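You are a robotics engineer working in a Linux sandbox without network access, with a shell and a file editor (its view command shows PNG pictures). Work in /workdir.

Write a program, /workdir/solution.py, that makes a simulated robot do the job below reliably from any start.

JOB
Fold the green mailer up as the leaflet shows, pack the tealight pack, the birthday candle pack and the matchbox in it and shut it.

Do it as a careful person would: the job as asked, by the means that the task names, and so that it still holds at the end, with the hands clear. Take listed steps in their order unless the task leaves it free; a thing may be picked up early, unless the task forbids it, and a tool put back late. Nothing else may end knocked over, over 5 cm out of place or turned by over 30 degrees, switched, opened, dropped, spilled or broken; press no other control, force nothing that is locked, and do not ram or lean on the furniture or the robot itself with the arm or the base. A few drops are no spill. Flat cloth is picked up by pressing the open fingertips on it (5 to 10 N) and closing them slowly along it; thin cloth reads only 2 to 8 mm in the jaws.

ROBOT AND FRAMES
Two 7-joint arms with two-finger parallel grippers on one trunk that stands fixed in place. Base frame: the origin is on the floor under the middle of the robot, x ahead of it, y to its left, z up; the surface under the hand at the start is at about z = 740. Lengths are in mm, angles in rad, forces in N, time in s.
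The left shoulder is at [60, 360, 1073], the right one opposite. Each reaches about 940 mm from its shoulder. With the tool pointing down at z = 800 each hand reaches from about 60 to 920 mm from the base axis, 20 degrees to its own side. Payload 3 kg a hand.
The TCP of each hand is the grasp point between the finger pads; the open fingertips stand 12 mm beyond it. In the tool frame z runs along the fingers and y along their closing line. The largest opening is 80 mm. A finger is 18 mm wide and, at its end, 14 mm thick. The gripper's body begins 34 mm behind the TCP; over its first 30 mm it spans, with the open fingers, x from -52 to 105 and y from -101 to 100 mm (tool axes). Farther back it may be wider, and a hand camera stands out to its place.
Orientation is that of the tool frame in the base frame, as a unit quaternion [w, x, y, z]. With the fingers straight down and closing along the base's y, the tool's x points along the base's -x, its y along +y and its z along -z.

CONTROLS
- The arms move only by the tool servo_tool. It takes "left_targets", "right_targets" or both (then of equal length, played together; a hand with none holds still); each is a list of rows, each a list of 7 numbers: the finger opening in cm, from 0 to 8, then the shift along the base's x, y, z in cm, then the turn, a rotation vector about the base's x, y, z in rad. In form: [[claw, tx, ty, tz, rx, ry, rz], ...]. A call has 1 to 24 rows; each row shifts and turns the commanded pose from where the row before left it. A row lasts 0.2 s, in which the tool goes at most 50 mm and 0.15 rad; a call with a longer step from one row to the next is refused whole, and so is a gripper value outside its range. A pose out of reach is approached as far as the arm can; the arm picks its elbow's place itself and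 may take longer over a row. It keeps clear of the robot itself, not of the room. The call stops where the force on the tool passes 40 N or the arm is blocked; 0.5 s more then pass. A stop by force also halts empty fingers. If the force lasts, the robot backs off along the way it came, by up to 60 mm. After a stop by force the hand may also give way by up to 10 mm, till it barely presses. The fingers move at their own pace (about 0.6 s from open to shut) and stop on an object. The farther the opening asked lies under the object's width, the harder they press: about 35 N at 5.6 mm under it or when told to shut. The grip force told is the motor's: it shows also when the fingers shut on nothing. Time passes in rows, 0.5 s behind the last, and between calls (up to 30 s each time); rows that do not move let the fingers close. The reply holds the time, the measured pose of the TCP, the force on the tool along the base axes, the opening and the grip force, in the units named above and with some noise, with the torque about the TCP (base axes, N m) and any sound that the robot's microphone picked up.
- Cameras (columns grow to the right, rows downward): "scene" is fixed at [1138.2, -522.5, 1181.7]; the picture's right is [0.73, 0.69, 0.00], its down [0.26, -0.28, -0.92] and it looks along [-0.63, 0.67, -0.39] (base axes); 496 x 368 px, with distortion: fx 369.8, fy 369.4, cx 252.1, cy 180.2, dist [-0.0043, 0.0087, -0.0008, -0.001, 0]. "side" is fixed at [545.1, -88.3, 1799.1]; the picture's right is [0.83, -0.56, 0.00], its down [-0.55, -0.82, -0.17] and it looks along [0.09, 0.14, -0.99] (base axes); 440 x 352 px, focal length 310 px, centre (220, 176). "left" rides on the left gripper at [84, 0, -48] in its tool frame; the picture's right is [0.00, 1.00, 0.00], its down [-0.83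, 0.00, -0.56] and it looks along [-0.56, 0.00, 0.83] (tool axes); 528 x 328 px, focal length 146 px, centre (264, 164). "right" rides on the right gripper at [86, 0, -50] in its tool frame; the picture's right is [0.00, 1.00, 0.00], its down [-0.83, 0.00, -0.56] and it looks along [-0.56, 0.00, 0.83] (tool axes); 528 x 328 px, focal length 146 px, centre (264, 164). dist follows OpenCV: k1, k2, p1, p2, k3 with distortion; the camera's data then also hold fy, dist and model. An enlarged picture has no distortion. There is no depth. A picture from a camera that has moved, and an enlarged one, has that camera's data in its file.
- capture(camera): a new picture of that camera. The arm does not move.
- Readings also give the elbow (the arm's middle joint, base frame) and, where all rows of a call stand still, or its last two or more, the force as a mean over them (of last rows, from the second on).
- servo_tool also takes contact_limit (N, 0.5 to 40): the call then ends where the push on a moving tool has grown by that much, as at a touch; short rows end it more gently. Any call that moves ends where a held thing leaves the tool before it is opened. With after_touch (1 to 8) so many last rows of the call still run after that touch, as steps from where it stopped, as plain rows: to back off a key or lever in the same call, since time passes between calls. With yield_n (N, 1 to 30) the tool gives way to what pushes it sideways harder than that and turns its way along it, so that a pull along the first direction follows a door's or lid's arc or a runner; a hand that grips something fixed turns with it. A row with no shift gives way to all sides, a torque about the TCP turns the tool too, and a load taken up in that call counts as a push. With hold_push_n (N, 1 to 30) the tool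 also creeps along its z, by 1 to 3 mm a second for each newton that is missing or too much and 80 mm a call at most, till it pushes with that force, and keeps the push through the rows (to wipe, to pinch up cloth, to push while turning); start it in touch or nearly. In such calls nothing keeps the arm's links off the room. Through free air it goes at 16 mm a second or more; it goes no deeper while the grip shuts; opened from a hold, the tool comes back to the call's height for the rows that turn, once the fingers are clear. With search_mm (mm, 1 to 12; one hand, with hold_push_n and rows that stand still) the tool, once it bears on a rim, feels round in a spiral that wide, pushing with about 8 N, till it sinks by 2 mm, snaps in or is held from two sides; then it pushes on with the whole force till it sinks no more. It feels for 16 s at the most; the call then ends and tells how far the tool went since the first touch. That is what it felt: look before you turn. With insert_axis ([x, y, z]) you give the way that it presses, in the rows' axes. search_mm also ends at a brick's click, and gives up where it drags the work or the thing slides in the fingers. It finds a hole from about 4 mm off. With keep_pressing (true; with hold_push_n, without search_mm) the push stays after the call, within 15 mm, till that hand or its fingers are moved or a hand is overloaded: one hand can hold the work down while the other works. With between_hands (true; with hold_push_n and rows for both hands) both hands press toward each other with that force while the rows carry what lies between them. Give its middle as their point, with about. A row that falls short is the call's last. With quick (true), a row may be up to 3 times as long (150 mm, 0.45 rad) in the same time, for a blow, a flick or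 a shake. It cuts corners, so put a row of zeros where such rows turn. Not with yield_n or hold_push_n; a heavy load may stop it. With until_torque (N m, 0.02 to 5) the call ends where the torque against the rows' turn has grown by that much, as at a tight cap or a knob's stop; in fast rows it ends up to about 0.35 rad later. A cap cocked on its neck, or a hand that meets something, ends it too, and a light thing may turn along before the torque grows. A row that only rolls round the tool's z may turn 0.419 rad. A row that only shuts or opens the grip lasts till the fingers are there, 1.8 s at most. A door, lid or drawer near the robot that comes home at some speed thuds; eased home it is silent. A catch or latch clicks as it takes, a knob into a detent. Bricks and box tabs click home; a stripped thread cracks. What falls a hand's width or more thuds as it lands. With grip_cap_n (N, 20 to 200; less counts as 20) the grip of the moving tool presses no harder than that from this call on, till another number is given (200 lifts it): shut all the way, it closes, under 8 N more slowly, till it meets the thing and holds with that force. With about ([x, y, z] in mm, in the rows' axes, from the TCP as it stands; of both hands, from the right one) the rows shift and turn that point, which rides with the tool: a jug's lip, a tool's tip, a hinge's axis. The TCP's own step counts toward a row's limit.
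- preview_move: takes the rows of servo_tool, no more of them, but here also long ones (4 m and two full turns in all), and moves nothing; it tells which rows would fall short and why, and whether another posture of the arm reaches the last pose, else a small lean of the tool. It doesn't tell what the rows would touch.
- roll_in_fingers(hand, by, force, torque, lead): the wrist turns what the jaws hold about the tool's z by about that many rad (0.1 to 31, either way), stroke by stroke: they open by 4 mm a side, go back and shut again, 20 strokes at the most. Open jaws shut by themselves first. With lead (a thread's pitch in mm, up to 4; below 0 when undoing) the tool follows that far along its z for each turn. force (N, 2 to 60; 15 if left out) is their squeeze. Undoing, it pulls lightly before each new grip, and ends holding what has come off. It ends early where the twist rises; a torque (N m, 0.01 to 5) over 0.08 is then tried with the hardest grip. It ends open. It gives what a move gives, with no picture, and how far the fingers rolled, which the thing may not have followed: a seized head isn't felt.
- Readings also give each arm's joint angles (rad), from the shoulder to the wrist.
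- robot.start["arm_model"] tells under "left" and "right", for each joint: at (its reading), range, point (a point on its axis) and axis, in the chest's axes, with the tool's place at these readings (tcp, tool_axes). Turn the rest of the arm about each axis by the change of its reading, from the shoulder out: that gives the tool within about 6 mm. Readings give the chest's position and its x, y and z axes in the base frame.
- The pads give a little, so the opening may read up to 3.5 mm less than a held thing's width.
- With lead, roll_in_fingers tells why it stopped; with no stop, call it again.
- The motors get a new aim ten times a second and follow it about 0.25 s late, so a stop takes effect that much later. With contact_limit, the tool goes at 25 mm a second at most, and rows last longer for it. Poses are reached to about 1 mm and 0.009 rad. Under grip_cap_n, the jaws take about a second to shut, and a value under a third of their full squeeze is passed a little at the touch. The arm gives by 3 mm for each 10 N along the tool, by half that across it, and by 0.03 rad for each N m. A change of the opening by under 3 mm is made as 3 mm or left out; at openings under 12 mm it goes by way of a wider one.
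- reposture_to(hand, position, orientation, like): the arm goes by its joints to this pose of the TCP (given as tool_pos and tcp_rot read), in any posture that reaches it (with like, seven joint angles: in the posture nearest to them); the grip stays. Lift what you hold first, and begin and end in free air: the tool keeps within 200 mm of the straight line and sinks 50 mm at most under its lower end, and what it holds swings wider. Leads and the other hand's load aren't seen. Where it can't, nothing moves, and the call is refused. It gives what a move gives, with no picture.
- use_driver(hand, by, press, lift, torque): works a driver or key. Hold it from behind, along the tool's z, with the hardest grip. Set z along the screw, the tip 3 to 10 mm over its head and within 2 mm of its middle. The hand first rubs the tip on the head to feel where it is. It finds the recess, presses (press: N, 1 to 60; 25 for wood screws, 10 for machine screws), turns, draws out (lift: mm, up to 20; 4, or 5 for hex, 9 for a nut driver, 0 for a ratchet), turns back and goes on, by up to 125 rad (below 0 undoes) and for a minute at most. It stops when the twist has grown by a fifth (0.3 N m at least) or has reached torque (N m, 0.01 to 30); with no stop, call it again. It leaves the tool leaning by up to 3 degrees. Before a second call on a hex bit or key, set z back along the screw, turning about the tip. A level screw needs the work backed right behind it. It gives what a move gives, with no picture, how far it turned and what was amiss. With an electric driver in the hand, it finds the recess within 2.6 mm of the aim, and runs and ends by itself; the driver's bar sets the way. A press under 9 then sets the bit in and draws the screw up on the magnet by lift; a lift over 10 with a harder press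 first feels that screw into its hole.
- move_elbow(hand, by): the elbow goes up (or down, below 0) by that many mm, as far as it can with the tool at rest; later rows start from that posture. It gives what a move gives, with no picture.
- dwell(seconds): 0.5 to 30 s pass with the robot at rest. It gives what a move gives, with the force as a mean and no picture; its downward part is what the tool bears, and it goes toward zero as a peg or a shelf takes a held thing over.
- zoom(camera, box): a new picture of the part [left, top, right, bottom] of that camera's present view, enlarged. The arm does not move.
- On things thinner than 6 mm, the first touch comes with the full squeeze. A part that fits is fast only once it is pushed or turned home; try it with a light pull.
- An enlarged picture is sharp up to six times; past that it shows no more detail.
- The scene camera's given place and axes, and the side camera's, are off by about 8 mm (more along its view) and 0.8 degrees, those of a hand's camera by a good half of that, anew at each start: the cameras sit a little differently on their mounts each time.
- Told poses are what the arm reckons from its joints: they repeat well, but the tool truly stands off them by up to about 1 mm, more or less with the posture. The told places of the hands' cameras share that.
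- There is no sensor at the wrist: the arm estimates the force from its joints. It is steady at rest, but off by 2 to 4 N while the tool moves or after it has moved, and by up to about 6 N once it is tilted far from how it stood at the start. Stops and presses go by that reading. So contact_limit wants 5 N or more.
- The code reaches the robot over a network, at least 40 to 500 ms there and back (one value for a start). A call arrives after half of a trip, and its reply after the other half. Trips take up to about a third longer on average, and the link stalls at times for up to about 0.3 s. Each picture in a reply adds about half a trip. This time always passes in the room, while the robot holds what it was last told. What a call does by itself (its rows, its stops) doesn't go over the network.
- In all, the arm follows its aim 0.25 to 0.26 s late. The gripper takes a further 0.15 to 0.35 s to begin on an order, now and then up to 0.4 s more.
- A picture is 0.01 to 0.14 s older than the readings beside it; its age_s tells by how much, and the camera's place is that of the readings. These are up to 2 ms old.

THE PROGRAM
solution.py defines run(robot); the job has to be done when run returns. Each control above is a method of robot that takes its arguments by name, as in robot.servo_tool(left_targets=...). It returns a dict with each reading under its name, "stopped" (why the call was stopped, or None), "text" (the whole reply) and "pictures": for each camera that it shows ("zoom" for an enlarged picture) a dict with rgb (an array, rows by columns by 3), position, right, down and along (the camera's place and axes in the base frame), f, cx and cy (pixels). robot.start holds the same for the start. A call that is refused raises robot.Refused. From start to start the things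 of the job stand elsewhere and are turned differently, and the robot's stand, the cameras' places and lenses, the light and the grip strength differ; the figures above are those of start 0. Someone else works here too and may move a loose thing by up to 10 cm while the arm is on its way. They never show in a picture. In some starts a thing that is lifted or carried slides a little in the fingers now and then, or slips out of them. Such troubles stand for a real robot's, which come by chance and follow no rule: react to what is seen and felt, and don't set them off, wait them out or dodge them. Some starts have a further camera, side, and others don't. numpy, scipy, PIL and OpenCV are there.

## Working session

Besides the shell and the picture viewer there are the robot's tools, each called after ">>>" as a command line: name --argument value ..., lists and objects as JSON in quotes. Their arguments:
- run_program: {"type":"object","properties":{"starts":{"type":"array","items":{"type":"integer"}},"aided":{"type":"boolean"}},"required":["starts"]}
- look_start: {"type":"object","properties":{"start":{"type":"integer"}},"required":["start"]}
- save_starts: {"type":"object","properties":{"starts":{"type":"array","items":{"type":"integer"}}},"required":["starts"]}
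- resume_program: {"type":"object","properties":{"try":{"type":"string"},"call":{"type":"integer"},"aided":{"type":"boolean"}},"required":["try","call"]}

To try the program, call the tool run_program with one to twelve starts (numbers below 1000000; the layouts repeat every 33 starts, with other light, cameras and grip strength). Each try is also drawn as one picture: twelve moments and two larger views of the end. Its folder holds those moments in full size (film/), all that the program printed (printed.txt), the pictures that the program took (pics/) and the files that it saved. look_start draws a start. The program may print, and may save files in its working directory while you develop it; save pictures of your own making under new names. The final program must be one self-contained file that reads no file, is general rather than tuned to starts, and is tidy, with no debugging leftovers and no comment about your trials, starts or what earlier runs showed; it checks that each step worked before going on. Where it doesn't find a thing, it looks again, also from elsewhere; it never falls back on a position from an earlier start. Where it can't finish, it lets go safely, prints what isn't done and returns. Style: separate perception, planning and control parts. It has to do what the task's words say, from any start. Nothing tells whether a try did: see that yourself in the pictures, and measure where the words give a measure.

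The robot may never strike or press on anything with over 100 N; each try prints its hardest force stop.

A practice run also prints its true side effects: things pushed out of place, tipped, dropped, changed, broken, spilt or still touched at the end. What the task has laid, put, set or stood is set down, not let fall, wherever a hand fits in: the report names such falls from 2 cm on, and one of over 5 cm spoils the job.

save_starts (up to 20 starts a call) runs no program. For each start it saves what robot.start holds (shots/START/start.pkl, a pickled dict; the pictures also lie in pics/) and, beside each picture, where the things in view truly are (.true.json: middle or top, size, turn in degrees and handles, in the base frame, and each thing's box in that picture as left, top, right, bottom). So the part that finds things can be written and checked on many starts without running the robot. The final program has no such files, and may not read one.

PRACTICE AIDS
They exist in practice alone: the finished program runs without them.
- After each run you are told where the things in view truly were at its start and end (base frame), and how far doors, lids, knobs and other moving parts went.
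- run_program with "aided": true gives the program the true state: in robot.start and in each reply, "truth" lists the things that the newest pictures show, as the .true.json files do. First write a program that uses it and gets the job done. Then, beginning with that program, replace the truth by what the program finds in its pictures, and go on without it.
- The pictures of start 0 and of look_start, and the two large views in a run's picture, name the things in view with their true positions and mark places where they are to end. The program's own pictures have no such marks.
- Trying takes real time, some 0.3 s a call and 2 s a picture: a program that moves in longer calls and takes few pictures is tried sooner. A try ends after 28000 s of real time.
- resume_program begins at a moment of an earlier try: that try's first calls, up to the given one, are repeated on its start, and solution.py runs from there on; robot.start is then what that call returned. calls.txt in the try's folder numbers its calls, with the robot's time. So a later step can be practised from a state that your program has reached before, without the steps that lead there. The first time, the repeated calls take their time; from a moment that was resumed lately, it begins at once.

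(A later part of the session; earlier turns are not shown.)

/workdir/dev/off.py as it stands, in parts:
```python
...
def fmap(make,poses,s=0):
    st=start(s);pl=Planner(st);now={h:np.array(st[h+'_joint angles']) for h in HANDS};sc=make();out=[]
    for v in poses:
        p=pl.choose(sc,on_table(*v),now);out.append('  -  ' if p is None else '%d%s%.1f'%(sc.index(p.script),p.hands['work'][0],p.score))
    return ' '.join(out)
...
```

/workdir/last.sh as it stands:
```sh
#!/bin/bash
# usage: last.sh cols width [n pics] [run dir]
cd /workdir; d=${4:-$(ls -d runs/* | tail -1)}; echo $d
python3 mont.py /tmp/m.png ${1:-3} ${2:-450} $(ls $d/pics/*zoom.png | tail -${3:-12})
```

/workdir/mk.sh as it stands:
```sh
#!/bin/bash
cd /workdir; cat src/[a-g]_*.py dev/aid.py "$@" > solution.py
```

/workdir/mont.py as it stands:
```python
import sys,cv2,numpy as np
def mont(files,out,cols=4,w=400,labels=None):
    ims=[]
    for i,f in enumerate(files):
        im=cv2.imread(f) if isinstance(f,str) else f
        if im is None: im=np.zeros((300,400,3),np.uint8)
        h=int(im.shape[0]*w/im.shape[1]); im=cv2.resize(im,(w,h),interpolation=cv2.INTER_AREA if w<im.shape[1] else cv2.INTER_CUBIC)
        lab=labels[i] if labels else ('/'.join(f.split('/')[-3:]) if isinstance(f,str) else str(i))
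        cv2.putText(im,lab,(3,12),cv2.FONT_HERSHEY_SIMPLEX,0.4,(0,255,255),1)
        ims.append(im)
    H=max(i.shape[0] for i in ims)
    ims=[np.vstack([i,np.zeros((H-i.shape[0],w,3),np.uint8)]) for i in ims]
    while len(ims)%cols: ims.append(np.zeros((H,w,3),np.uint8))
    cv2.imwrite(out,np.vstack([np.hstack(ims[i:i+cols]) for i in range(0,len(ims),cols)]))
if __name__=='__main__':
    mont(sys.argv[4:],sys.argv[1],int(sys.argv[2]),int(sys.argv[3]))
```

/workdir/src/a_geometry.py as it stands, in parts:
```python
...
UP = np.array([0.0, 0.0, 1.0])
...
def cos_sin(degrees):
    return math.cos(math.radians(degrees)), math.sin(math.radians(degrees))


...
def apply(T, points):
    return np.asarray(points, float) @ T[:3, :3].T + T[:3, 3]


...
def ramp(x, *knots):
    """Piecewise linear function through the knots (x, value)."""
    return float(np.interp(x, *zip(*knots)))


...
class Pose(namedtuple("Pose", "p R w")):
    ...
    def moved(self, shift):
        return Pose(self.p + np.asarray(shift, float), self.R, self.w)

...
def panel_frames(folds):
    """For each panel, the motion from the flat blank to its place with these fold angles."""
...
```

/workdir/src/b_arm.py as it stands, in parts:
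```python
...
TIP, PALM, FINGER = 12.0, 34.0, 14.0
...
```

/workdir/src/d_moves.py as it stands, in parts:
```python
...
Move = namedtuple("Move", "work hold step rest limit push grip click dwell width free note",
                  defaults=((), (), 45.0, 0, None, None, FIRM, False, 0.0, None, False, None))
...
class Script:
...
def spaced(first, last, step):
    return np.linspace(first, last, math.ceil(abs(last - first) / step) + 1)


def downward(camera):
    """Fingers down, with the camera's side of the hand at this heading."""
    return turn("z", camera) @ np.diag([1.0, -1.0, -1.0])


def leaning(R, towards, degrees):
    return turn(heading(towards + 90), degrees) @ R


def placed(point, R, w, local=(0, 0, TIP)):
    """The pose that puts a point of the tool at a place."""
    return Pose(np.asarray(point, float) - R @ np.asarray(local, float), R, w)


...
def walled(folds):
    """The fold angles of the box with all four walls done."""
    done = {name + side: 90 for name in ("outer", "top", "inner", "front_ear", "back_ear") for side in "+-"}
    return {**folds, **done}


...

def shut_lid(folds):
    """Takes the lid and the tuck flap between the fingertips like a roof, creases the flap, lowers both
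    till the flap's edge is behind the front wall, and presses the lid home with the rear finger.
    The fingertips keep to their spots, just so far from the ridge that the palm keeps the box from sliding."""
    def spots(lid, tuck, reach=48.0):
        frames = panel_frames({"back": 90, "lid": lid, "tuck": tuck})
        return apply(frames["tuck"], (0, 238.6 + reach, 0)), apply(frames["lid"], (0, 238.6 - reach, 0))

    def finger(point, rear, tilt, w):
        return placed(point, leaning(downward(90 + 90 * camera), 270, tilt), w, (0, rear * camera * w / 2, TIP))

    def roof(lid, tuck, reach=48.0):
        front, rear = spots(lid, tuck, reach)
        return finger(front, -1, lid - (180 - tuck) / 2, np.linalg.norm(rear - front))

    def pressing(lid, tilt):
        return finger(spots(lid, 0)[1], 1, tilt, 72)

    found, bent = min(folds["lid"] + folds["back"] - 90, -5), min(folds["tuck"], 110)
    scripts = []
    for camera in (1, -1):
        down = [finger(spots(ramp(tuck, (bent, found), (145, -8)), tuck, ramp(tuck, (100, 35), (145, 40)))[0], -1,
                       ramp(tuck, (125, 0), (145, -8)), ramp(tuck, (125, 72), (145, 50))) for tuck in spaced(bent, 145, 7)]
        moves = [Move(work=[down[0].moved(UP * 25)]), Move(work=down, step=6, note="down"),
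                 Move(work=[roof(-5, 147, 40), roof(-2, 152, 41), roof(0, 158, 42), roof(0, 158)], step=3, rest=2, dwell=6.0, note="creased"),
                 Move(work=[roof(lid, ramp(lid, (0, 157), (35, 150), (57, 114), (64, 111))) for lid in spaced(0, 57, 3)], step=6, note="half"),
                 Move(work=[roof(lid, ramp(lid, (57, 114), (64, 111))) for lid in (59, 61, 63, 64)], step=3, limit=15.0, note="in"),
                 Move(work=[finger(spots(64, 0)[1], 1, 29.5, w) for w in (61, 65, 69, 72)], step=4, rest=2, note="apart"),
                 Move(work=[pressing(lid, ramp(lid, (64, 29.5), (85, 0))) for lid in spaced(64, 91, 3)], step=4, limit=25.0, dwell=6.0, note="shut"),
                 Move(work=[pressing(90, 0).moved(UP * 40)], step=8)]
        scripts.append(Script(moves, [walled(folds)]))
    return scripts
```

```bash
cd /workdir; cat src/e_planner.py src/f_control.py src/g_job.py dev/aid.py dev/x7.py dev/off.py
```

```text
# --------------------------------------------------------- planning: the arms

CRUISE = 300.0
JOINT_STRIDE = np.array([0.9, 0.9, 1.2, 0.9, 1.6, 1.4, 2.8])
Plan = namedtuple("Plan", "script hands postures score")


def hand_balls(pose):
    return apply(rigid(pose.R, pose.p), HAND_BALLS[:, :3])


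def lowest_point(pose):
    return (hand_balls(pose)[:, 2] - HAND_BALLS[:, 3]).min()


def cruising(pose):
    """The pose lifted, in the mailer frame, over all that stands on the table."""
    return pose.moved(UP * max(0.0, CRUISE - lowest_point(pose)))


class Planner:
    """Chooses among the variants of a step, and finds the hands, postures and routes for it."""

    def __init__(self, start):
        self.arms = {hand: Arm(start, hand) for hand in HANDS}
        self.obstacles = np.zeros((0, 3))
        self.parks = {hand: self.park_postures(hand) for hand in HANDS}

    def park_postures(self, hand):
        arm = self.arms[hand]
        outward = -arm.sign * arm.axis[0][2]
        return [np.array([outward * swing, lean, 0, elbow, 0, math.pi - elbow - lean, -0.8])
                for swing, lean, elbow in ((0.35, -0.6, 2.2), (0.0, -0.9, 2.2), (0.9, -0.4, 2.0))]

    def tracks(self, hand, path, card):
        """The joint paths on which this arm can follow the poses, best first, with their scores."""
        arm = self.arms[hand]
        q = arm.postures(path[len(path) // 2])
        for pose in path[len(path) // 2::-1]:
            if len(q):
                q, reached = arm.solve(q, pose, 4)
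                q = q[reached]
        history = np.zeros((len(q), 0, 7))
        for pose in path:
            if len(q):
                q, reached = arm.solve(q, pose, 4)
                keep = reached & (arm.freedom(q) > 0.06)
                q, history = q[keep], np.concatenate([history, q[:, None]], 1)[keep]
        if not len(q):
            return None
        balls = arm.balls(history[:, ::2].reshape(-1, 7)).reshape(len(q), -1, len(arm.link), 3)
        links = (arm.link >= 2) & (arm.link < 6)
        room = np.minimum((balls[:, :, links, 2] - arm.radius[links]).min((1, 2)) - TABLE_Z - 20,
                          arm.own_gap(balls).min(1) + 15)
        room = np.minimum(room, gap(balls[:, :, links], arm.radius[links], card, np.zeros(len(card))).min(1) + 10)
        if len(self.obstacles):
            moving = arm.link >= 2
            room = np.minimum(room, gap(balls[:, :, moving], arm.radius[moving], self.obstacles,
                                        np.zeros(len(self.obstacles))).min(1))
        speed = np.abs(np.diff(history, axis=1)).max((1, 2))
        score = np.minimum.reduce([arm.freedom(history).min(1) / 0.3, room / 30, (0.9 - speed) / 0.5])
        order = np.argsort(-score)[:12]
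        return history[order], balls[order], score[order]

    def assess(self, script, frame, hands, now):
        """The best plan for a script with this hand for each role, or None."""
        free, card = script.free_poses(), script.card_points()
        if free and gap(np.array([hand_balls(pose) for pose in free]), HAND_BALLS[:, 3], card, np.zeros(len(card))).min() < 12:
            return None
        paths = subdivide({role: [pose.under(frame) for pose in path] for role, path in script.sketch().items()}, 60, 0.25)
        card = apply(frame, card)
        found = {}
        for role, path in paths.items():
            found[role] = self.tracks(hands[role], [script.sketch()[role][0].under(frame)] + path, card)
            if found[role] is None:
                return None
        roles = list(found)
        score = found[roles[0]][2]
        effort = [np.abs(found[role][0][:, 0] - now[hands[role]]).max(1) + np.abs(found[role][0][:, 0, 2]) for role in roles]
        if len(roles) == 2:
            a, b = (found[role] for role in roles)
            arm_a, arm_b = (self.arms[hands[role]] for role in roles)
            apart = np.array([self.arms_gap(arm_a, one, arm_b, b[1]).min(1) for one in a[1]])
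            score = np.minimum(np.minimum(score[:, None], b[2]), apart / 30)
            effort = [effort[0][:, None] + effort[1]]
        merit = np.minimum(score, 1.0) + 0.05 * np.minimum(score, 2.0) - 0.015 * effort[0]
        best = np.unravel_index(np.argmax(merit), merit.shape)
        postures = {hands[role]: found[role][0][i] for role, i in zip(roles, best)}
        return Plan(script, hands, postures, float(merit[best]) - script.penalty)

    @staticmethod
    def arms_gap(arm_a, balls_a, arm_b, balls_b):
        """Least distance of the arms; the scripts themselves keep the two grippers apart."""
        links_a, links_b = arm_a.link < 6, arm_b.link < 6
        return np.minimum(gap(balls_a[..., links_a, :], arm_a.radius[links_a], balls_b, arm_b.radius),
                          gap(balls_a, arm_a.radius, balls_b[..., links_b, :], arm_b.radius[links_b]))

    def choose(self, scripts, frame, now, enough=0.9):
        """The best plan among the scripts and both ways of sharing the roles."""
        best = None
        for script in scripts:
            for order in (HANDS, HANDS[::-1]):
                plan = self.assess(script, frame, dict(zip(("work", "hold"), order)), now)
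                if plan and (best is None or plan.score > best.score):
                    best = plan
            if best and best.score > enough:
                break
        return best if best and best.score + best.script.penalty > 0.0 else None

    def hop(self, hand, origin, target, other_q):
        """Postures that lead from one to another over all that is on the table and past the other arm, or None."""
        arm, other = self.arms[hand], self.arms[HANDS[hand == "left"]]
        moving = arm.link >= 3

        def heights(balls):
            return (balls[:, moving, 2] - arm.radius[moving]).min(1) - TABLE_Z

        if np.abs(target - origin).max() < 0.02:
            return []
        fewest = math.ceil((np.abs(target - origin) / JOINT_STRIDE).max()) + 1
        for count in (fewest, fewest + 1, fewest + 4):
            stops = np.linspace(origin, target, count)
            for _ in range(4):
                stops[1:-1, 3] -= np.maximum(CRUISE + 20 - heights(arm.balls(stops))[1:-1], 0) / 450
            balls = arm.balls(np.vstack([np.linspace(a, b, 8) for a, b in zip(stops, stops[1:])]))
            checks = ((heights(balls), CRUISE - 25), (arm.own_gap(balls), 0),
                      (gap(balls, arm.radius, other.balls(other_q), other.radius), 30))
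            free = [values.min() > min(wanted, values[0] - 3, values[-1] - 3) for values, wanted in checks]
            if free[0]:
                return list(stops[1:]) if all(free) and arm.freedom(stops[1:]).min() > 0.02 else None
        return None

    def route(self, now, goal):
        """Joint moves, one arm at a time, from the postures now to the goal's."""
        stops = {hand: [now[hand], goal[hand]] + self.parks[hand] for hand in HANDS}
        ways = {(0, 0): []}
        queue = [(0, 0)]
        for state in queue:
            if (1, 1) in ways:
                return ways[1, 1]
            for k, hand in enumerate(HANDS):
                other_q = stops[HANDS[1 - k]][state[1 - k]]
                for i, q in enumerate(stops[hand]):
                    after = (i, state[1]) if k == 0 else (state[0], i)
                    if after in ways or not self.apart(hand, q, other_q, after == (1, 1)):
                        continue
                    hop = self.hop(hand, stops[hand][state[k]], q, other_q)
                    if hop is not None:
                        ways[after] = ways[state] + [(hand, q) for q in hop]
                        queue.append(after)
        raise Failure("no free way for the arms")

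    def apart(self, hand, q, other_q, planned):
        arm, other = self.arms[hand], self.arms[HANDS[hand == "left"]]
        return planned or gap(arm.balls(q), arm.radius, other.balls(other_q), other.radius)[0] > 30

    def clear_of(self, hand, plan, now):
        """A resting posture for the arm that has no part in a plan."""
        arm, busy = self.arms[hand], HANDS[hand == "left"]
        balls = self.arms[busy].balls(plan.postures[busy])
        choices = [now[hand]] + self.parks[hand]
        gaps = [gap(balls, self.arms[busy].radius, arm.balls(q), arm.radius).min() for q in choices]
        return choices[int(np.argmax(np.minimum(gaps, 80)))]


# ------------------------------------------------------------------ control

ROWS_PER_CALL = 24
ROW_TURN = 0.14


class Control:
    """Turns paths of poses into the robot's calls and keeps track of the hands' aims."""

    def __init__(self, robot):
        self.robot = robot
        self.readings = robot.start
        self.aim = {hand: self.measured(hand) for hand in HANDS}
        self.grip, self.caps = FIRM, dict.fromkeys(HANDS, FIRM)
        self.clicks = 0

    def measured(self, hand):
        w, x, y, z = self.readings[hand + "_tcp_rot"]
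        return Pose(np.array(self.readings[hand + "_tool_pos"], float),
                    Rotation.from_quat([x, y, z, w]).as_matrix(), float(self.readings[hand + "_width"]))

    def joints(self):
        return {hand: np.array(self.readings[hand + "_joint angles"], float) for hand in HANDS}

    def force(self, hand):
        return np.array(self.readings[hand + "_ft_force"], float)

    def call(self, name, **arguments):
        try:
            reply = getattr(self.robot, name)(**arguments)
        except self.robot.Refused as refusal:
            raise Failure(f"{name} was refused: {refusal}") from refusal
        if "left_tool_pos" in reply:
            self.readings = reply
        self.clicks += str(reply.get("heard")).count("click")
        return reply

    def resync(self, hands):
        for hand in hands:
            self.aim[hand] = self.measured(hand).opened(self.aim[hand].w)

    def follow(self, paths, step=45.0, rest=0, carrying=False, **options):
        """Plays paths of poses. Returns True where it ended early, at a touch that was asked for."""
        steps = subdivide({hand: [self.aim[hand]] + list(path) for hand, path in paths.items()}, step, ROW_TURN)
        steps = {hand: path + path[-1:] * rest for hand, path in steps.items()}
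        interruptions = 0
        while any(steps.values()):
            stopped = self.servo({hand: self.rows(hand, path[:ROWS_PER_CALL]) for hand, path in steps.items()}, **options)
            if not stopped:
                steps = {hand: path[ROWS_PER_CALL:] for hand, path in steps.items()}
                continue
            if "as much as was asked" in stopped:
                self.resync(paths)
                return True
            aims = dict(self.aim)
            self.resync(HANDS)
            interruptions += 1
            if carrying or "left the tool" not in stopped or interruptions > 4:
                raise Failure("a move was stopped: " + stopped)
            # Card that springs from between the fingers is no loss: both hands take up their aims again.
            row = re.search(r"row (\d+)", stopped)
            done = int(row.group(1)) - 1 if row else 0
            remaining = {hand: steps[hand][done:] if hand in steps else [aims[hand]] for hand in HANDS}
            steps = subdivide({hand: [self.aim[hand]] + path for hand, path in remaining.items()}, step, ROW_TURN)
        for hand in paths:
            if self.measured(hand).steps_to(self.aim[hand], 16, 0.1) > 1:
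                self.resync([hand])
                raise Failure(f"the {hand} hand fell short of its aim")
        return False

    def press(self, hand, w, newtons, rest, until_click=False):
        """Presses along the tool with a steady force, with the jaws at the opening w."""
        clicks = self.clicks
        for _ in range(2 if until_click else 1):
            stopped = self.servo({hand: [[w / 10, 0, 0, 0, 0, 0, 0]] * (rest + 1)}, hold_push_n=newtons, keep_pressing=True)
            self.aim[hand] = self.measured(hand).opened(w)
            if stopped and "left the tool" not in stopped:
                raise Failure("a press was stopped: " + stopped)
            if self.clicks > clicks:
                break

    def servo(self, rows, **options):
        if any(self.caps[hand] != self.grip for hand in rows):
            options["grip_cap_n"] = self.grip
            self.caps.update(dict.fromkeys(rows, self.grip))
        return self.call("servo_tool", **{hand + "_targets": r for hand, r in rows.items()}, **options)["stopped"]

    def rows(self, hand, poses):
        rows = []
        for pose in poses:
            vector = Rotation.from_matrix(pose.R @ self.aim[hand].R.T).as_rotvec()
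            rows.append([float(v) for v in (pose.w / 10, *(pose.p - self.aim[hand].p) / 10, *vector)])
            self.aim[hand] = pose
        return rows

    def dwell(self, seconds):
        self.call("dwell", seconds=seconds)

    def go_by_joints(self, hand, pose, q):
        x, y, z, w = Rotation.from_matrix(pose.R).as_quat()
        reply = self.call("reposture_to", hand=hand, position=pose.p.tolist(),
                          orientation=[float(v) for v in (w, x, y, z)], like=q.tolist())
        self.resync([hand])
        if reply["stopped"]:
            raise Failure("a change of posture was stopped: " + reply["stopped"])

    def picture(self, camera, box=None):
        if box is None:
            return self.call("capture", camera=camera)["pictures"][camera]
        return self.call("zoom", camera=camera, box=[int(v) for v in box])["pictures"]["zoom"]


# ------------------------------------------------------------------ the job

class Job:
    def __init__(self, robot):
        self.control = Control(robot)
        self.planner = Planner(robot.start)
        self.frame = np.eye(4)

    def travel(self, goal):
        for hand, q in self.planner.route(self.control.joints(), goal):
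            self.control.go_by_joints(hand, self.planner.arms[hand].pose(q), q)

    def perform(self, scripts):
        now = self.control.joints()
        plan = self.planner.choose(scripts, self.frame, now)
        if plan is None:
            raise Failure("the arms cannot reach")
        goal = {hand: plan.postures[hand][0] if hand in plan.postures else self.planner.clear_of(hand, plan, now)
                for hand in HANDS}
        self.travel(goal)
        self.play(plan)

    def play(self, plan):
        sketch = plan.script.sketch()

        def follow(paths, **options):
            paths = {plan.hands[role]: [pose.under(self.frame) for pose in path] for role, path in paths.items() if path}
            return self.control.follow(paths, **options)

        follow({role: path[:1] for role, path in sketch.items()}, rest=2)
        for move in plan.script.moves:
            options = {"contact_limit": move.limit} if move.limit else {}
            self.control.grip = move.grip
            if move.push:
                self.control.press(plan.hands["work"], move.work[0].w, move.push, move.rest, move.click)
            elif follow({"work": move.work, "hold": move.hold}, step=move.step, rest=move.rest,
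                        carrying=bool(move.width), **options):
                raise Failure("the hand met something")
            if move.width and not -4.5 < self.control.measured(plan.hands["work"]).w - move.width < 3.0:
                raise Failure("the jaws do not hold what they should")
            if move.dwell:
                self.control.dwell(move.dwell)
            self.after(plan, move)
        follow({role: path[-1:] for role, path in sketch.items()})

    def after(self, plan, move):
        pass


# ---- dev only
np.set_printoptions(precision=1,suppress=True,linewidth=200)
TN={'back wall':'back','front wall':'front','left back ear':'back_ear-','right back ear':'back_ear+','left front ear':'front_ear-','right front ear':'front_ear+','left outer wall':'outer-','right outer wall':'outer+','left wall top':'top-','right wall top':'top+','left inner wall':'inner-','right inner wall':'inner+','lid':'lid','left lid wing':'wing-','right lid wing':'wing+','tuck flap':'tuck'}
PIV={'back':(0,59),'front':(0,-59),'outer+':(88.3,0),'outer-':(-88.3,0)}
def proj0(pic,P):
    d=np.array(P,float)-np.array(pic['position']);z=d@np.array(pic['along'])
    return np.array([pic['cx']+pic['f']*(d@np.array(pic['right']))/z,pic['cy']+pic['f']*(d@np.array(pic['down']))/z])
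class Aid(Job):
    def __init__(s,robot):
        super().__init__(robot);s.T={};s.cams={};s.tfolds={};s.take(robot.start);s.calls=0;s.handview=False;s.brief=True
        c=s.control.call
        def call(name,**a):
            r=c(name,**a);s.calls+=1;s.take(r)
            if r.get('stopped') and 'as much as' not in r['stopped']: print('STOP',r['stopped'][:100])
            for k in r:
                if 'hear' in k or (k not in('text','pictures','truth') and isinstance(r[k],str) and re.search('click|thud|crack',r[k])): print('    ',k,str(r[k])[:150])
            return r
        s.control.call=call
        ch=s.planner.choose
        def choose(scripts,frame,now,**k):
            import time;t=time.time();p=ch(scripts,frame,now,**k)
            print('plan',None if p is None else (scripts.index(p.script),p.hands,round(p.score,2)),'%.1fs'%(time.time()-t));return p
        s.planner.choose=choose
    def take(s,r):
        s.now={t['name'].replace('green mailer ',''):t for t in r.get('truth',[]) or []};s.T.update(s.now)
        for k,t in s.now.items():
            if k in TN: s.tfolds[TN[k]]=t['now']
    def true_frame(s):
        T={}
        for cam in('scene','side'):
            try: s.control.picture(cam);T.update(s.now)
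            except Failure: pass
        m=T['green mailer'];A=[(0,0)];B=[m['centre'][:2]];w=[1]
        for k,t in T.items():
            if TN.get(k) in PIV: A.append(PIV[TN[k]]);B.append(t['pivot'][:2])
        A,B=np.array(A,float),np.array(B,float)
        f=lambda v:np.r_[(apply(on_table(*v),at_height(A,0))[:,:2]-B).ravel(),v[2]-m['yaw']]
        v=optimize.least_squares(f,[*m['centre'][:2],m['yaw']]).x
        return on_table(*v)
    def locate(s):
        s.frame=s.true_frame()
    def peek(s,tag='',at=(0,30,60),half=230,cam='scene',hand=None):
        if cam not in s.cams: s.cams[cam]=s.control.picture(cam)
        pic=s.cams[cam];P=apply(s.frame,at);u=proj0(pic,P);k=half*pic['f']/((P-pic['position'])@pic['along']);H,W=pic['rgb'].shape[:2]
        if hand: s.control.picture(hand,[100,30,428,274])
        else: s.control.picture(cam,[max(0,u[0]-k),max(0,u[1]-k*.74),min(W,u[0]+k),min(H,u[1]+k*.74)])
        seen=dict(s.now)
        try: s.control.picture('side');seen.update(s.now)
        except Failure: pass
        s.now=seen
        if 'lid' in seen and 'back wall' not in seen and 'green mailer' in s.T:
            m=s.T['green mailer'];P=apply(np.linalg.inv(on_table(*m['centre'][:2],m['yaw'])),seen['lid']['pivot'])
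            s.tfolds['back']=math.degrees(math.atan2(P[2]-1.5,P[1]-59));s.T['back wall']=seen['back wall']={'now':s.tfolds['back']}
        m=s.T['green mailer'];inv=np.linalg.inv(s.frame)
        ab=lambda n:n.replace('front_ear','fe').replace('back_ear','be')
        print('#%d'%s.calls,tag,'|',' '.join('%s=%.0f%s'%(ab(TN[k]),t['now'],'' if k in s.now else '?') for k,t in s.T.items() if k in TN and abs(t['now'])>.5 and not(s.brief and 86<t['now']<95 and TN[k][:3] not in('lid','tuc','win'))),'| box',apply(inv,m['centre']),'%.0f'%wrap(m['yaw']-yaw_of(s.frame)),m['tilt'],'|',*['%s%s'%(h[0],inv[:3,:3]@s.control.force(h)) for h in HANDS],'w',*[s.control.readings[h+'_width'] for h in HANDS])
    def move_to(s,x,y,yaw):
        a=np.array([*s.frame[:2,3],yaw_of(s.frame)]);d=np.array([x,y,a[2]+wrap(yaw-a[2])])-a;inv=np.linalg.inv(s.frame)
        s.perform(slide(s.tfolds,[inv@on_table(*(a+d*t)) for t in np.linspace(0,1,9)[1:]]));s.locate();print('now at',s.frame[:2,3],'%.1f'%yaw_of(s.frame))
    def after(s,plan,move):
        if move.note: s.peek(move.note,hand=plan.hands['work'] if s.handview else None)
def run(robot):
    j=Aid(robot)
    try: main(j)
    except Failure as e: print('FAILURE',e);j.peek('failed')
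def letgo(j):
    c=j.control
    for h in HANDS:
        P=c.aim[h]
        if lowest_point(P)<CRUISE+740:
            c.follow({h:[P.moved(UP*2).opened(max(P.w,30))]},rest=3);c.follow({h:[c.aim[h].backed(40).moved(UP*15)]},step=15)
            c.follow({h:[c.aim[h].moved(UP*max(0,CRUISE+740-lowest_point(c.aim[h])))]})
def main(j):
    j.locate();c=j.control;j.tfolds.update(front=89,back=90);j.peek('start')
    j.perform(shut_lid(j.tfolds));j.peek('shut');c.dwell(20);j.peek('later')
# offline tools
import glob,pickle,json,time
for _f in sorted(glob.glob('/workdir/src/[a-g]_*.py')): exec(compile(open(_f).read(),_f,'exec'))
np.set_printoptions(precision=1,suppress=True,linewidth=200)
rot=turn
_g=open('/workdir/dev/geo.py').read();exec(_g[:_g.index('# panel:')]);exec(_g[_g.index('def draw'):])
def start(s): return pickle.load(open(f'/workdir/shots/{s}/start.pkl','rb'))
def things(s):
    T={}
    for c in('scene','side'): T.update({t['name']:t for t in json.load(open(f'/workdir/shots/{s}/pics/000_{c}.true.json'))['things']})
    return T
def tframe(s):
    m=things(s)['green mailer'];return on_table(*m['centre'][:2],m['yaw'])
def HB(P):
    B=hand_boxes(max(P.w,0));S=np.diag([1.,-1,1])
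    for k in('nose','plug'): c,A,h=B[k];B[k+'2']=(S@c,S@A@S,h)
    return place(B,P.R,P.p)
FINE={n:at_height(np.vstack([along_outline(p.outline,3),within_outline(p.outline,5)]),1.5) for n,p in PANELS.items()}
def cardgap(P,folds,skip=()):
    A=HB(P);best={}
    for n,T in panel_frames(folds).items():
        pts=apply(T,FINE[n])
        for k,b in A.items():
            if k in skip: continue
            d=sd(b,pts).min()-1.5
            if d<best.get(n,(1e9,))[0]: best[n]=(round(float(d),1),k)
    return sorted([(v[0],n,v[1]) for n,v in best.items()])[:3]
def check(script):
    S=script.sketch();low=min(lowest(HB(P)) for path in S.values() for P in path)
    hh=min(clear(HB(a),HB(b)) for a,b in list(zip(S['work'],S['hold']))[::2]) if 'hold' in S else None
    print('lowest',low,'hands',hh)
def survey(make,starts=range(20)):
    out=[];t=time.time()
    for s in starts:
        st=start(s);pl=Planner(st);now={h:np.array(st[h+'_joint angles']) for h in HANDS};sc=make()
        p=pl.choose(sc,tframe(s),now)
        out.append('%d:%s'%(s,'-' if p is None else '%d%s%.1f'%(sc.index(p.script),p.hands['work'][0],p.score)))
    print(' '.join(out),'%.1fs each'%((time.time()-t)/len(out)))
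def explain(pl,p,frame):
    card=apply(frame,p.script.card_points());B={}
    for h,H in p.postures.items():
        a=pl.arms[h];b=a.balls(H);B[h]=b;L=(a.link>=2)&(a.link<6)
        print(h,'q0',H[0].round(1).tolist(),'free %.2f'%a.freedom(H).min(),'table %.0f'%((b[:,L,2]-a.radius[L]).min()-740),'own %.0f'%a.own_gap(b).min(),'card %.0f'%gap(b[:,L],a.radius[L],card,np.zeros(len(card))).min(),'speed %.2f'%np.abs(np.diff(H,axis=0)).max())
    if len(B)==2: print('apart %.0f'%pl.arms_gap(pl.arms['left'],B['left'],pl.arms['right'],B['right']).min(),'score %.2f'%p.score)
def show(make,s,frame=None):
    st=start(s);pl=Planner(st);now={h:np.array(st[h+'_joint angles']) for h in HANDS};frame=tframe(s) if frame is None else frame
    p=pl.choose(make,frame,now)
    if p: explain(pl,p,frame)
    else: print('none')
def why(script,frame,s=0):
    pl=Planner(start(s));sk=script.sketch()
    paths=subdivide({r:[p.under(frame) for p in path] for r,path in sk.items()},60,.25)
    for role,path in paths.items():
        path=[sk[role][0].under(frame)]+path
        for h in HANDS:
            a=pl.arms[h];o=''
            for P in path[::2]:
                q=a.postures(P);o+='.' if not len(q) else str(int(np.clip(a.freedom(q).max()*10,0,9)))
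            t=pl.tracks(h,path,apply(frame,script.card_points()))
            print(role,h[0],o,None if t is None else round(t[2][0],2))
def fmap(make,poses,s=0):
    st=start(s);pl=Planner(st);now={h:np.array(st[h+'_joint angles']) for h in HANDS};sc=make();out=[]
    for v in poses:
        p=pl.choose(sc,on_table(*v),now);out.append('  -  ' if p is None else '%d%s%.1f'%(sc.index(p.script),p.hands['work'][0],p.score))
    return ' '.join(out)
def why2(script,v,order,s=0):
    st=start(s);pl=Planner(st);now={h:np.array(st[h+'_joint angles']) for h in HANDS}
    p=pl.assess(script,on_table(*v),dict(zip(('work','hold'),order)),now)
    if p: explain(pl,p,on_table(*v))
    else: why(script,on_table(*v),s)
```

```bash
cd /workdir; python3 - <<'E'
s=open('src/d_moves.py').read()
i=s.index('def shut_lid')
s=s[:i]+'''def shut_lid(folds):
    """Takes the lid and the tuck flap between the fingertips like a roof, creases the flap, lowers both
    till the flap's edge is behind the front wall, and presses the lid home with the rear finger.
    While the lid stands steep, the palm bears on the ridge and keeps the box from sliding."""
    def spots(lid, tuck, front=48.0, rear=48.0):
        frames = panel_frames({"back": 90, "lid": lid, "tuck": tuck})
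        return apply(frames["tuck"], (0, 238.6 + front, 0)), apply(frames["lid"], (0, 238.6 - rear, 0))

    def finger(point, rear, tilt, w):
        return placed(point, leaning(downward(90 + 90 * camera), 270, tilt), w, (0, rear * camera * w / 2, TIP))

    def roof(*state):
        front, rear = spots(*state)
        _, run, rise = rear - front
        return finger(front, -1, math.degrees(math.atan2(rise, run)), math.hypot(run, rise))

    def lowered(lid):
        return roof(lid, ramp(lid, (0, 157), (30, 150), (55, 119), (70, 107)), ramp(lid, (38, 48), (56, 33), (70, 30)))

    def pressing(lid, w=66.0):
        return finger(spots(lid, 0)[1], 1, ramp(lid, (70, 16), (82, 0)), w)

    found, bent = min(folds["lid"] + folds["back"] - 90, 0), min(folds["tuck"], 110)
    creasing = max(found, -14)
    scripts = []
    for camera in (1, -1):
        down = [finger(spots(ramp(tuck, (bent, found), (145, creasing)), tuck, ramp(tuck, (100, 35), (145, 40)))[0], -1,
                       ramp(tuck, (125, 0), (145, creasing)), ramp(tuck, (125, 72), (145, 50))) for tuck in spaced(bent, 145, 7)]
        crease = [roof(creasing, *state) for state in ((147, 40, 34), (152, 41, 37), (158, 42, 40), (158, 48.5, 47))]
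        moves = [Move(work=[down[0].moved(UP * 25)]), Move(work=down, step=6, note="down"),
                 Move(work=crease, step=3, rest=2, dwell=6.0, note="creased"),
                 Move(work=[lowered(lid) for lid in spaced(creasing + 3, 38, 3)], step=6, note="third"),
                 Move(work=[lowered(lid) for lid in spaced(38, 56, 3)], step=5, note="half"),
                 Move(work=[lowered(lid) for lid in spaced(56, 70, 2)], step=3, limit=15.0, note="in"),
                 Move(work=[pressing(70, w) for w in spaced(lowered(70).w, 66, 4)], step=4, rest=2, note="apart"),
                 Move(work=[pressing(lid) for lid in spaced(70, 91, 3)], step=4, limit=25.0, dwell=6.0, note="shut"),
                 Move(work=[pressing(90).moved(UP * 40)], step=8)]
        scripts.append(Script(moves, [walled(folds)]))
    return scripts
'''
open('src/d_moves.py','w').write(s)
E
python3 - <<'E'
exec(open('/workdir/dev/off.py').read())
sc=shut_lid(dict(back=90,lid=-21,tuck=68,front=89))[0]
for m in sc.moves:
    P=m.work[-1];print(m.note,P.p,'tilt %.0f'%math.degrees(math.atan2(P.R[1,2],-P.R[2,2])),'w %.0f'%P.w)
print(fmap(lambda:shut_lid(dict(back=90,lid=-21,tuck=68,front=89)),[(526,127,-84),(600,100,-75),(520,150,-45)],8))
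E
./mk.sh dev/x7.py
```

```text
None [  0.  111.5 235.5] tilt 0 w 72
down [  0.   82.7 158.2] tilt -14 w 50
creased [  0.   71.2 146.7] tilt -21 w 21
third [  0.   -1.5 125.8] tilt 18 w 36
half [  0.  -20.  113.3] tilt 9 w 46
in [  0.  -30.9  94.7] tilt 17 w 51
apart [ -0.  -38.1  93.1] tilt 16 w 66
shut [ -0.  -40.6  78.8] tilt 0 w 66
None [ -0.  -40.6 120. ] tilt 0 w 66
0l1.1 0l1.1 0l1.1
```

>>> resume_program --try "068_start8" --call 581 --aided true

```text
start 8: the program ran to its end; ended at 1096 s after 38 calls; force stops 0; side effects: none; picture: runs/073_start8/film.png
truly, at the start (base frame, mm): green mailer middle [536.0, 137.0, 741.0], turned -71.0 degrees; tealight pack middle [744.0, -168.0, 749.0], turned 167.0 degrees; green mailer inside top [540.0, 139.0, 743.0], turned -71.0 degrees; birthday candle pack middle [743.0, -15.0, 748.0], turned 124.0 degrees; matchbox middle [812.0, 34.0, 748.0], turned 137.0 degrees; green mailer left back ear middle [586.0, 272.0, 741.0], turned to 0.0 degrees (shut 90.0, open 0.0); green mailer left wall top middle [486.0, 286.0, 741.0], turned to 0.0 degrees (shut 90.0, open 0.0); green mailer left outer wall middle [498.0, 252.0, 741.0], turned to -0.0 degrees (shut 90.0, open 0.0); green mailer left inner wall middle [475.0, 319.0, 741.0], turned to 0.0 degrees (shut 90.0, open 0.0); green mailer left lid wing middle [676.0, 292.0, 741.0], turned to 0.0 degrees (shut 90.0, open 0.0); green mailer back wall middle [623.0, 167.0, 741.0], turned to -0.0 degrees (shut 90.0, open 0.0); green mailer right inner wall middle [598.0, -45.0, 741.0], turned to 0.0 degrees (shut 90.0, open 0.0); green mailer left front ear middle [415.0, 214.0, 741.0], turned to -0.0 degrees (shut 90.0, open 0.0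); green mailer right wall top middle [587.0, -11.0, 741.0], turned to 0.0 degrees (shut 90.0, open 0.0); green mailer lid middle [708.0, 196.0, 741.0], turned to -0.0 degrees (shut 90.0, open 0.0); green mailer right outer wall middle [575.0, 23.0, 741.0], turned to -0.0 degrees (shut 90.0, open 0.0)
truly, at the end (base frame, mm): green mailer middle [507.0, 124.0, 741.0], turned -84.0 degrees; tealight pack middle [506.0, 98.0, 752.0], turned -173.0 degrees; green mailer inside top [511.0, 125.0, 743.0], turned -84.0 degrees; birthday candle pack middle [498.0, 144.0, 751.0], turned -170.0 degrees; matchbox middle [503.0, 98.0, 770.0], turned -174.0 degrees; green mailer tuck flap middle [459.0, 119.0, 853.0], turned to 94.1 degrees (shut 90.0, open 0.0); green mailer lid middle [520.0, 126.0, 842.0], turned to 51.6 degrees (shut 90.0, open 0.0); green mailer left lid wing middle [496.0, 201.0, 823.0], turned to 88.2 degrees (shut 90.0, open 0.0); green mailer right lid wing middle [513.0, 48.0, 823.0], turned to 90.4 degrees (shut 90.0, open 0.0); green mailer left wall top middle [497.0, 209.0, 807.0], turned to 87.9 degrees (shut 90.0, open 0.0); green mailer right wall top middle [516.0, 40.0, 807.0], turned to 84.8 degrees (shut 90.0, open 0.0); green mailer front wall middle [448.0, 118.0, 774.0], turned to 89.6 degrees (shut 90.0, open 0.0); green mailer back wall middle [565.0, 131.0, 774.0], turned to 90.5 degrees (shut 90.0, open 0.0); green mailer left inner wall middle [498.0, 205.0, 775.0], turned to 91.5 degrees (shut 90.0, open 0.0); green mailer right inner wall middle [516.0, 43.0, 775.0], turned to 94.5 degrees (shut 90.0, open 0.0); green mailer left outer wall middle [497.0, 212.0, 774.0], turned to 89.6 degrees (shut 90.0, open 0.0)
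truly, parts that move: green mailer left back ear turns from 90 (shut) to 0 (open) degrees: 0 at the start, 0 to 0 on the way, 0 at the end; green mailer left wall top turns from 90 (shut) to 0 (open) degrees: 0 at the start, 0 to 88 on the way, 87.9 at the end; green mailer left outer wall turns from 90 (shut) to 0 (open) degrees: -0 at the start, -0 to 89.6 on the way, 89.6 at the end; green mailer left inner wall turns from 90 (shut) to 0 (open) degrees: 0 at the start, 0 to 91.5 on the way, 91.5 at the end; green mailer left lid wing turns from 90 (shut) to 0 (open) degrees: 0 at the start, 0 to 88.9 on the way, 88.2 at the end; green mailer back wall turns from 90 (shut) to 0 (open) degrees: -0 at the start, -0 to 91.2 on the way, 90.5 at the end; green mailer right inner wall turns from 90 (shut) to 0 (open) degrees: 0 at the start, 0 to 94.5 on the way, 94.5 at the end; green mailer left front ear turns from 90 (shut) to 0 (open) degrees: -0 at the start, -0 to -0 on the way, -0 at the end
#5 start | tuck=68 lid=-21 wing+=90 wing-=88 top+=85 | box [-0.4 -0.   1. ] -0 0 | l[-1.2  1.4 -0.2] r[-1.1 -0.4  0.2] w 50.5 59.6
plan (0, {'work': 'left', 'hold': 'right'}, 1.05) 0.3s
#11 down | tuck=138 lid=-19 wing+=90 wing-=88 top+=85 | box [-0.4 -0.   1. ] -0 0 | l[-0.8  1.2  0.9] r[-1.7 -0.4  0.4] w 50.5 59.6
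#15 creased | tuck=157 lid=-16 wing+=90 wing-=88 top+=85 | box [-0.5 -1.   1. ] -0 0 | l[-1.9  0.5  1.7] r[-0.6  0.5  0.5] w 21.6 59.6
#18 third | tuck=141 lid=30 wing+=90 wing-=88 top+=85 | box [ 2.  -5.4  1. ] -0 0 | l[-2.1 -2.4  9.7] r[-0.7  0.6  0.7] w 36.5 59.6
#21 half | tuck=129 lid=48 wing+=90 wing-=88 top+=85 | box [ 0.6 -9.2  1. ] -0 0 | l[-0.7  1.7  3.8] r[-0.7  0.5  0.6] w 45.6 59.6
#24 in | tuck=129 lid=63 wing+=90 wing-=88 top+=85 | box [  1.1 -13.3   1. ] -0 0 | l[0.2 2.2 4.9] r[-0.8  0.3 -0.2] w 49.3 59.6
#27 apart | tuck=114 lid=61 wing+=90 wing-=88 top+=85 | box [  1.6 -18.4   1. ] -0 0 | l[-0.2 -0.1  2.5] r[-0.6  0.4  0. ] w 66.2 59.6
#31 shut | tuck=99 lid=84 wing+=90 wing-=89 top+=85 | box [  1.7 -17.4   1. ] -0 0 | l[-1.3 -1.3 13.3] r[-0.3  0.3  0.4] w 67.6 59.6
#35 shut | tuck=94 lid=52 wing+=90 wing-=88 top+=85 | box [  1.6 -18.4   1. ] -0 0 | l[-1.2  0.4 -1. ] r[0.3 0.2 0. ] w 65.9 59.6
#38 later | tuck=94 lid=52 wing+=90 wing-=88 top+=85 | box [  1.6 -18.4   1. ] -0 0 | l[-1.   0.3 -0.5] r[ 0.4  0.2 -0.1] w 65.9 59.6
```

```bash
cd /workdir; ./last.sh 3 520 9
```

```text
runs/073_start8
```

View /tmp/m.png

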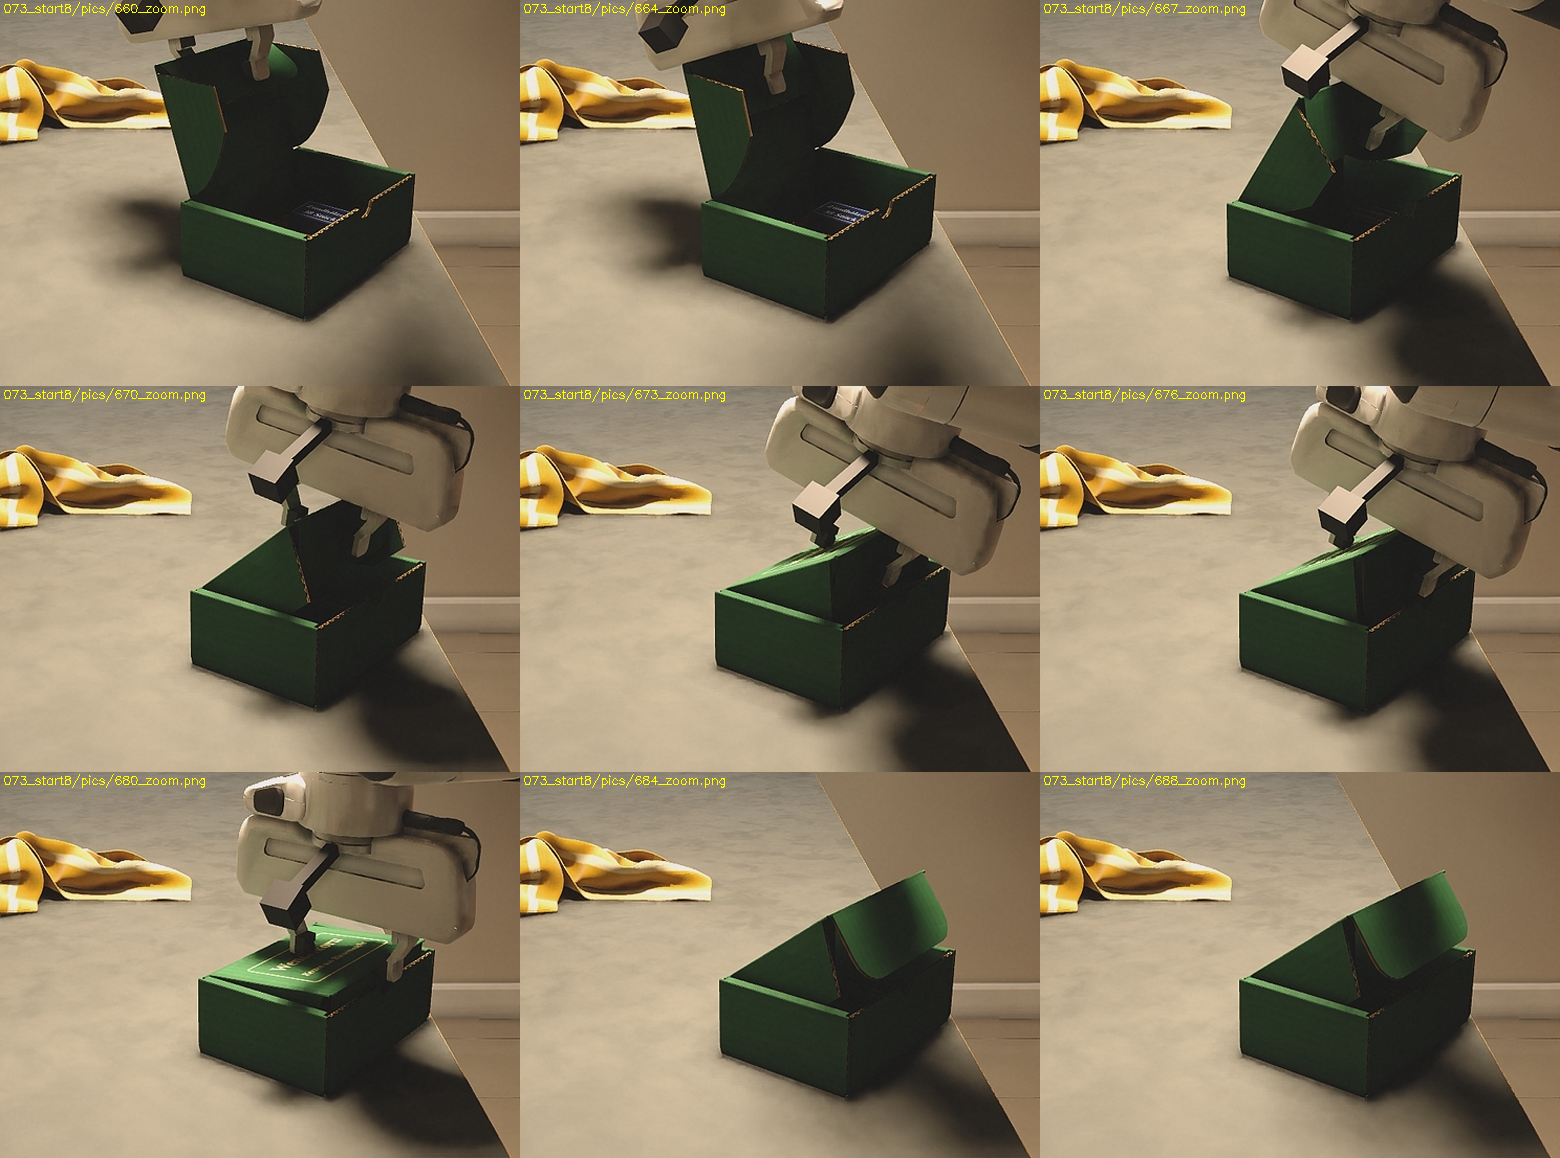

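```bash
cd /workdir; python3 - <<'E'
s=open('src/d_moves.py').read()
s=s.replace('''    def pressing(lid, w=66.0):
        return finger(spots(lid, 0)[1], 1, ramp(lid, (70, 16), (82, 0)), w)
''','''    def pressing(lid, tilt, w):
        return finger(spots(lid, 0)[1], 1, tilt, w).moved(UP * FINGER * cos_sin(max(0, -tilt))[1])
''')
i=s.index("                 Move(work=[pressing(70, w)");k=s.index("        scripts.append(Script(moves, [walled(folds)]))",i)
s=s[:i]+'''                 Move(work=[pressing(70, 16, w) for w in spaced(lowered(70).w, 66, 4)], step=4, rest=2, note="apart"),
                 Move(work=[pressing(lid, ramp(lid, (70, 16), (76, 0), (88, -16)), 66) for lid in spaced(70, 88, 2)], step=4, limit=20.0, note="low"),
                 Move(work=[pressing(88, -16, w) for w in spaced(66, 22, 4)], step=4, rest=2),
                 Move(work=[pressing(88, tilt, 22) for tilt in spaced(-16, 0, 4)], step=4, note="level"),
                 Move(work=[pressing(90, 0, 22)], push=15.0, rest=15, note="p15"),
                 Move(work=[pressing(90, 0, 22)], push=28.0, rest=15, dwell=6.0, note="shut"),
                 Move(work=[pressing(90, 0, 22).moved(UP * 40)], step=5)]
'''+s[k:]
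s=s.replace(', note="down")',')').replace(', note="creased")',')')
open('src/d_moves.py','w').write(s)
E
./mk.sh dev/x7.py
```

```text
(no output)
```

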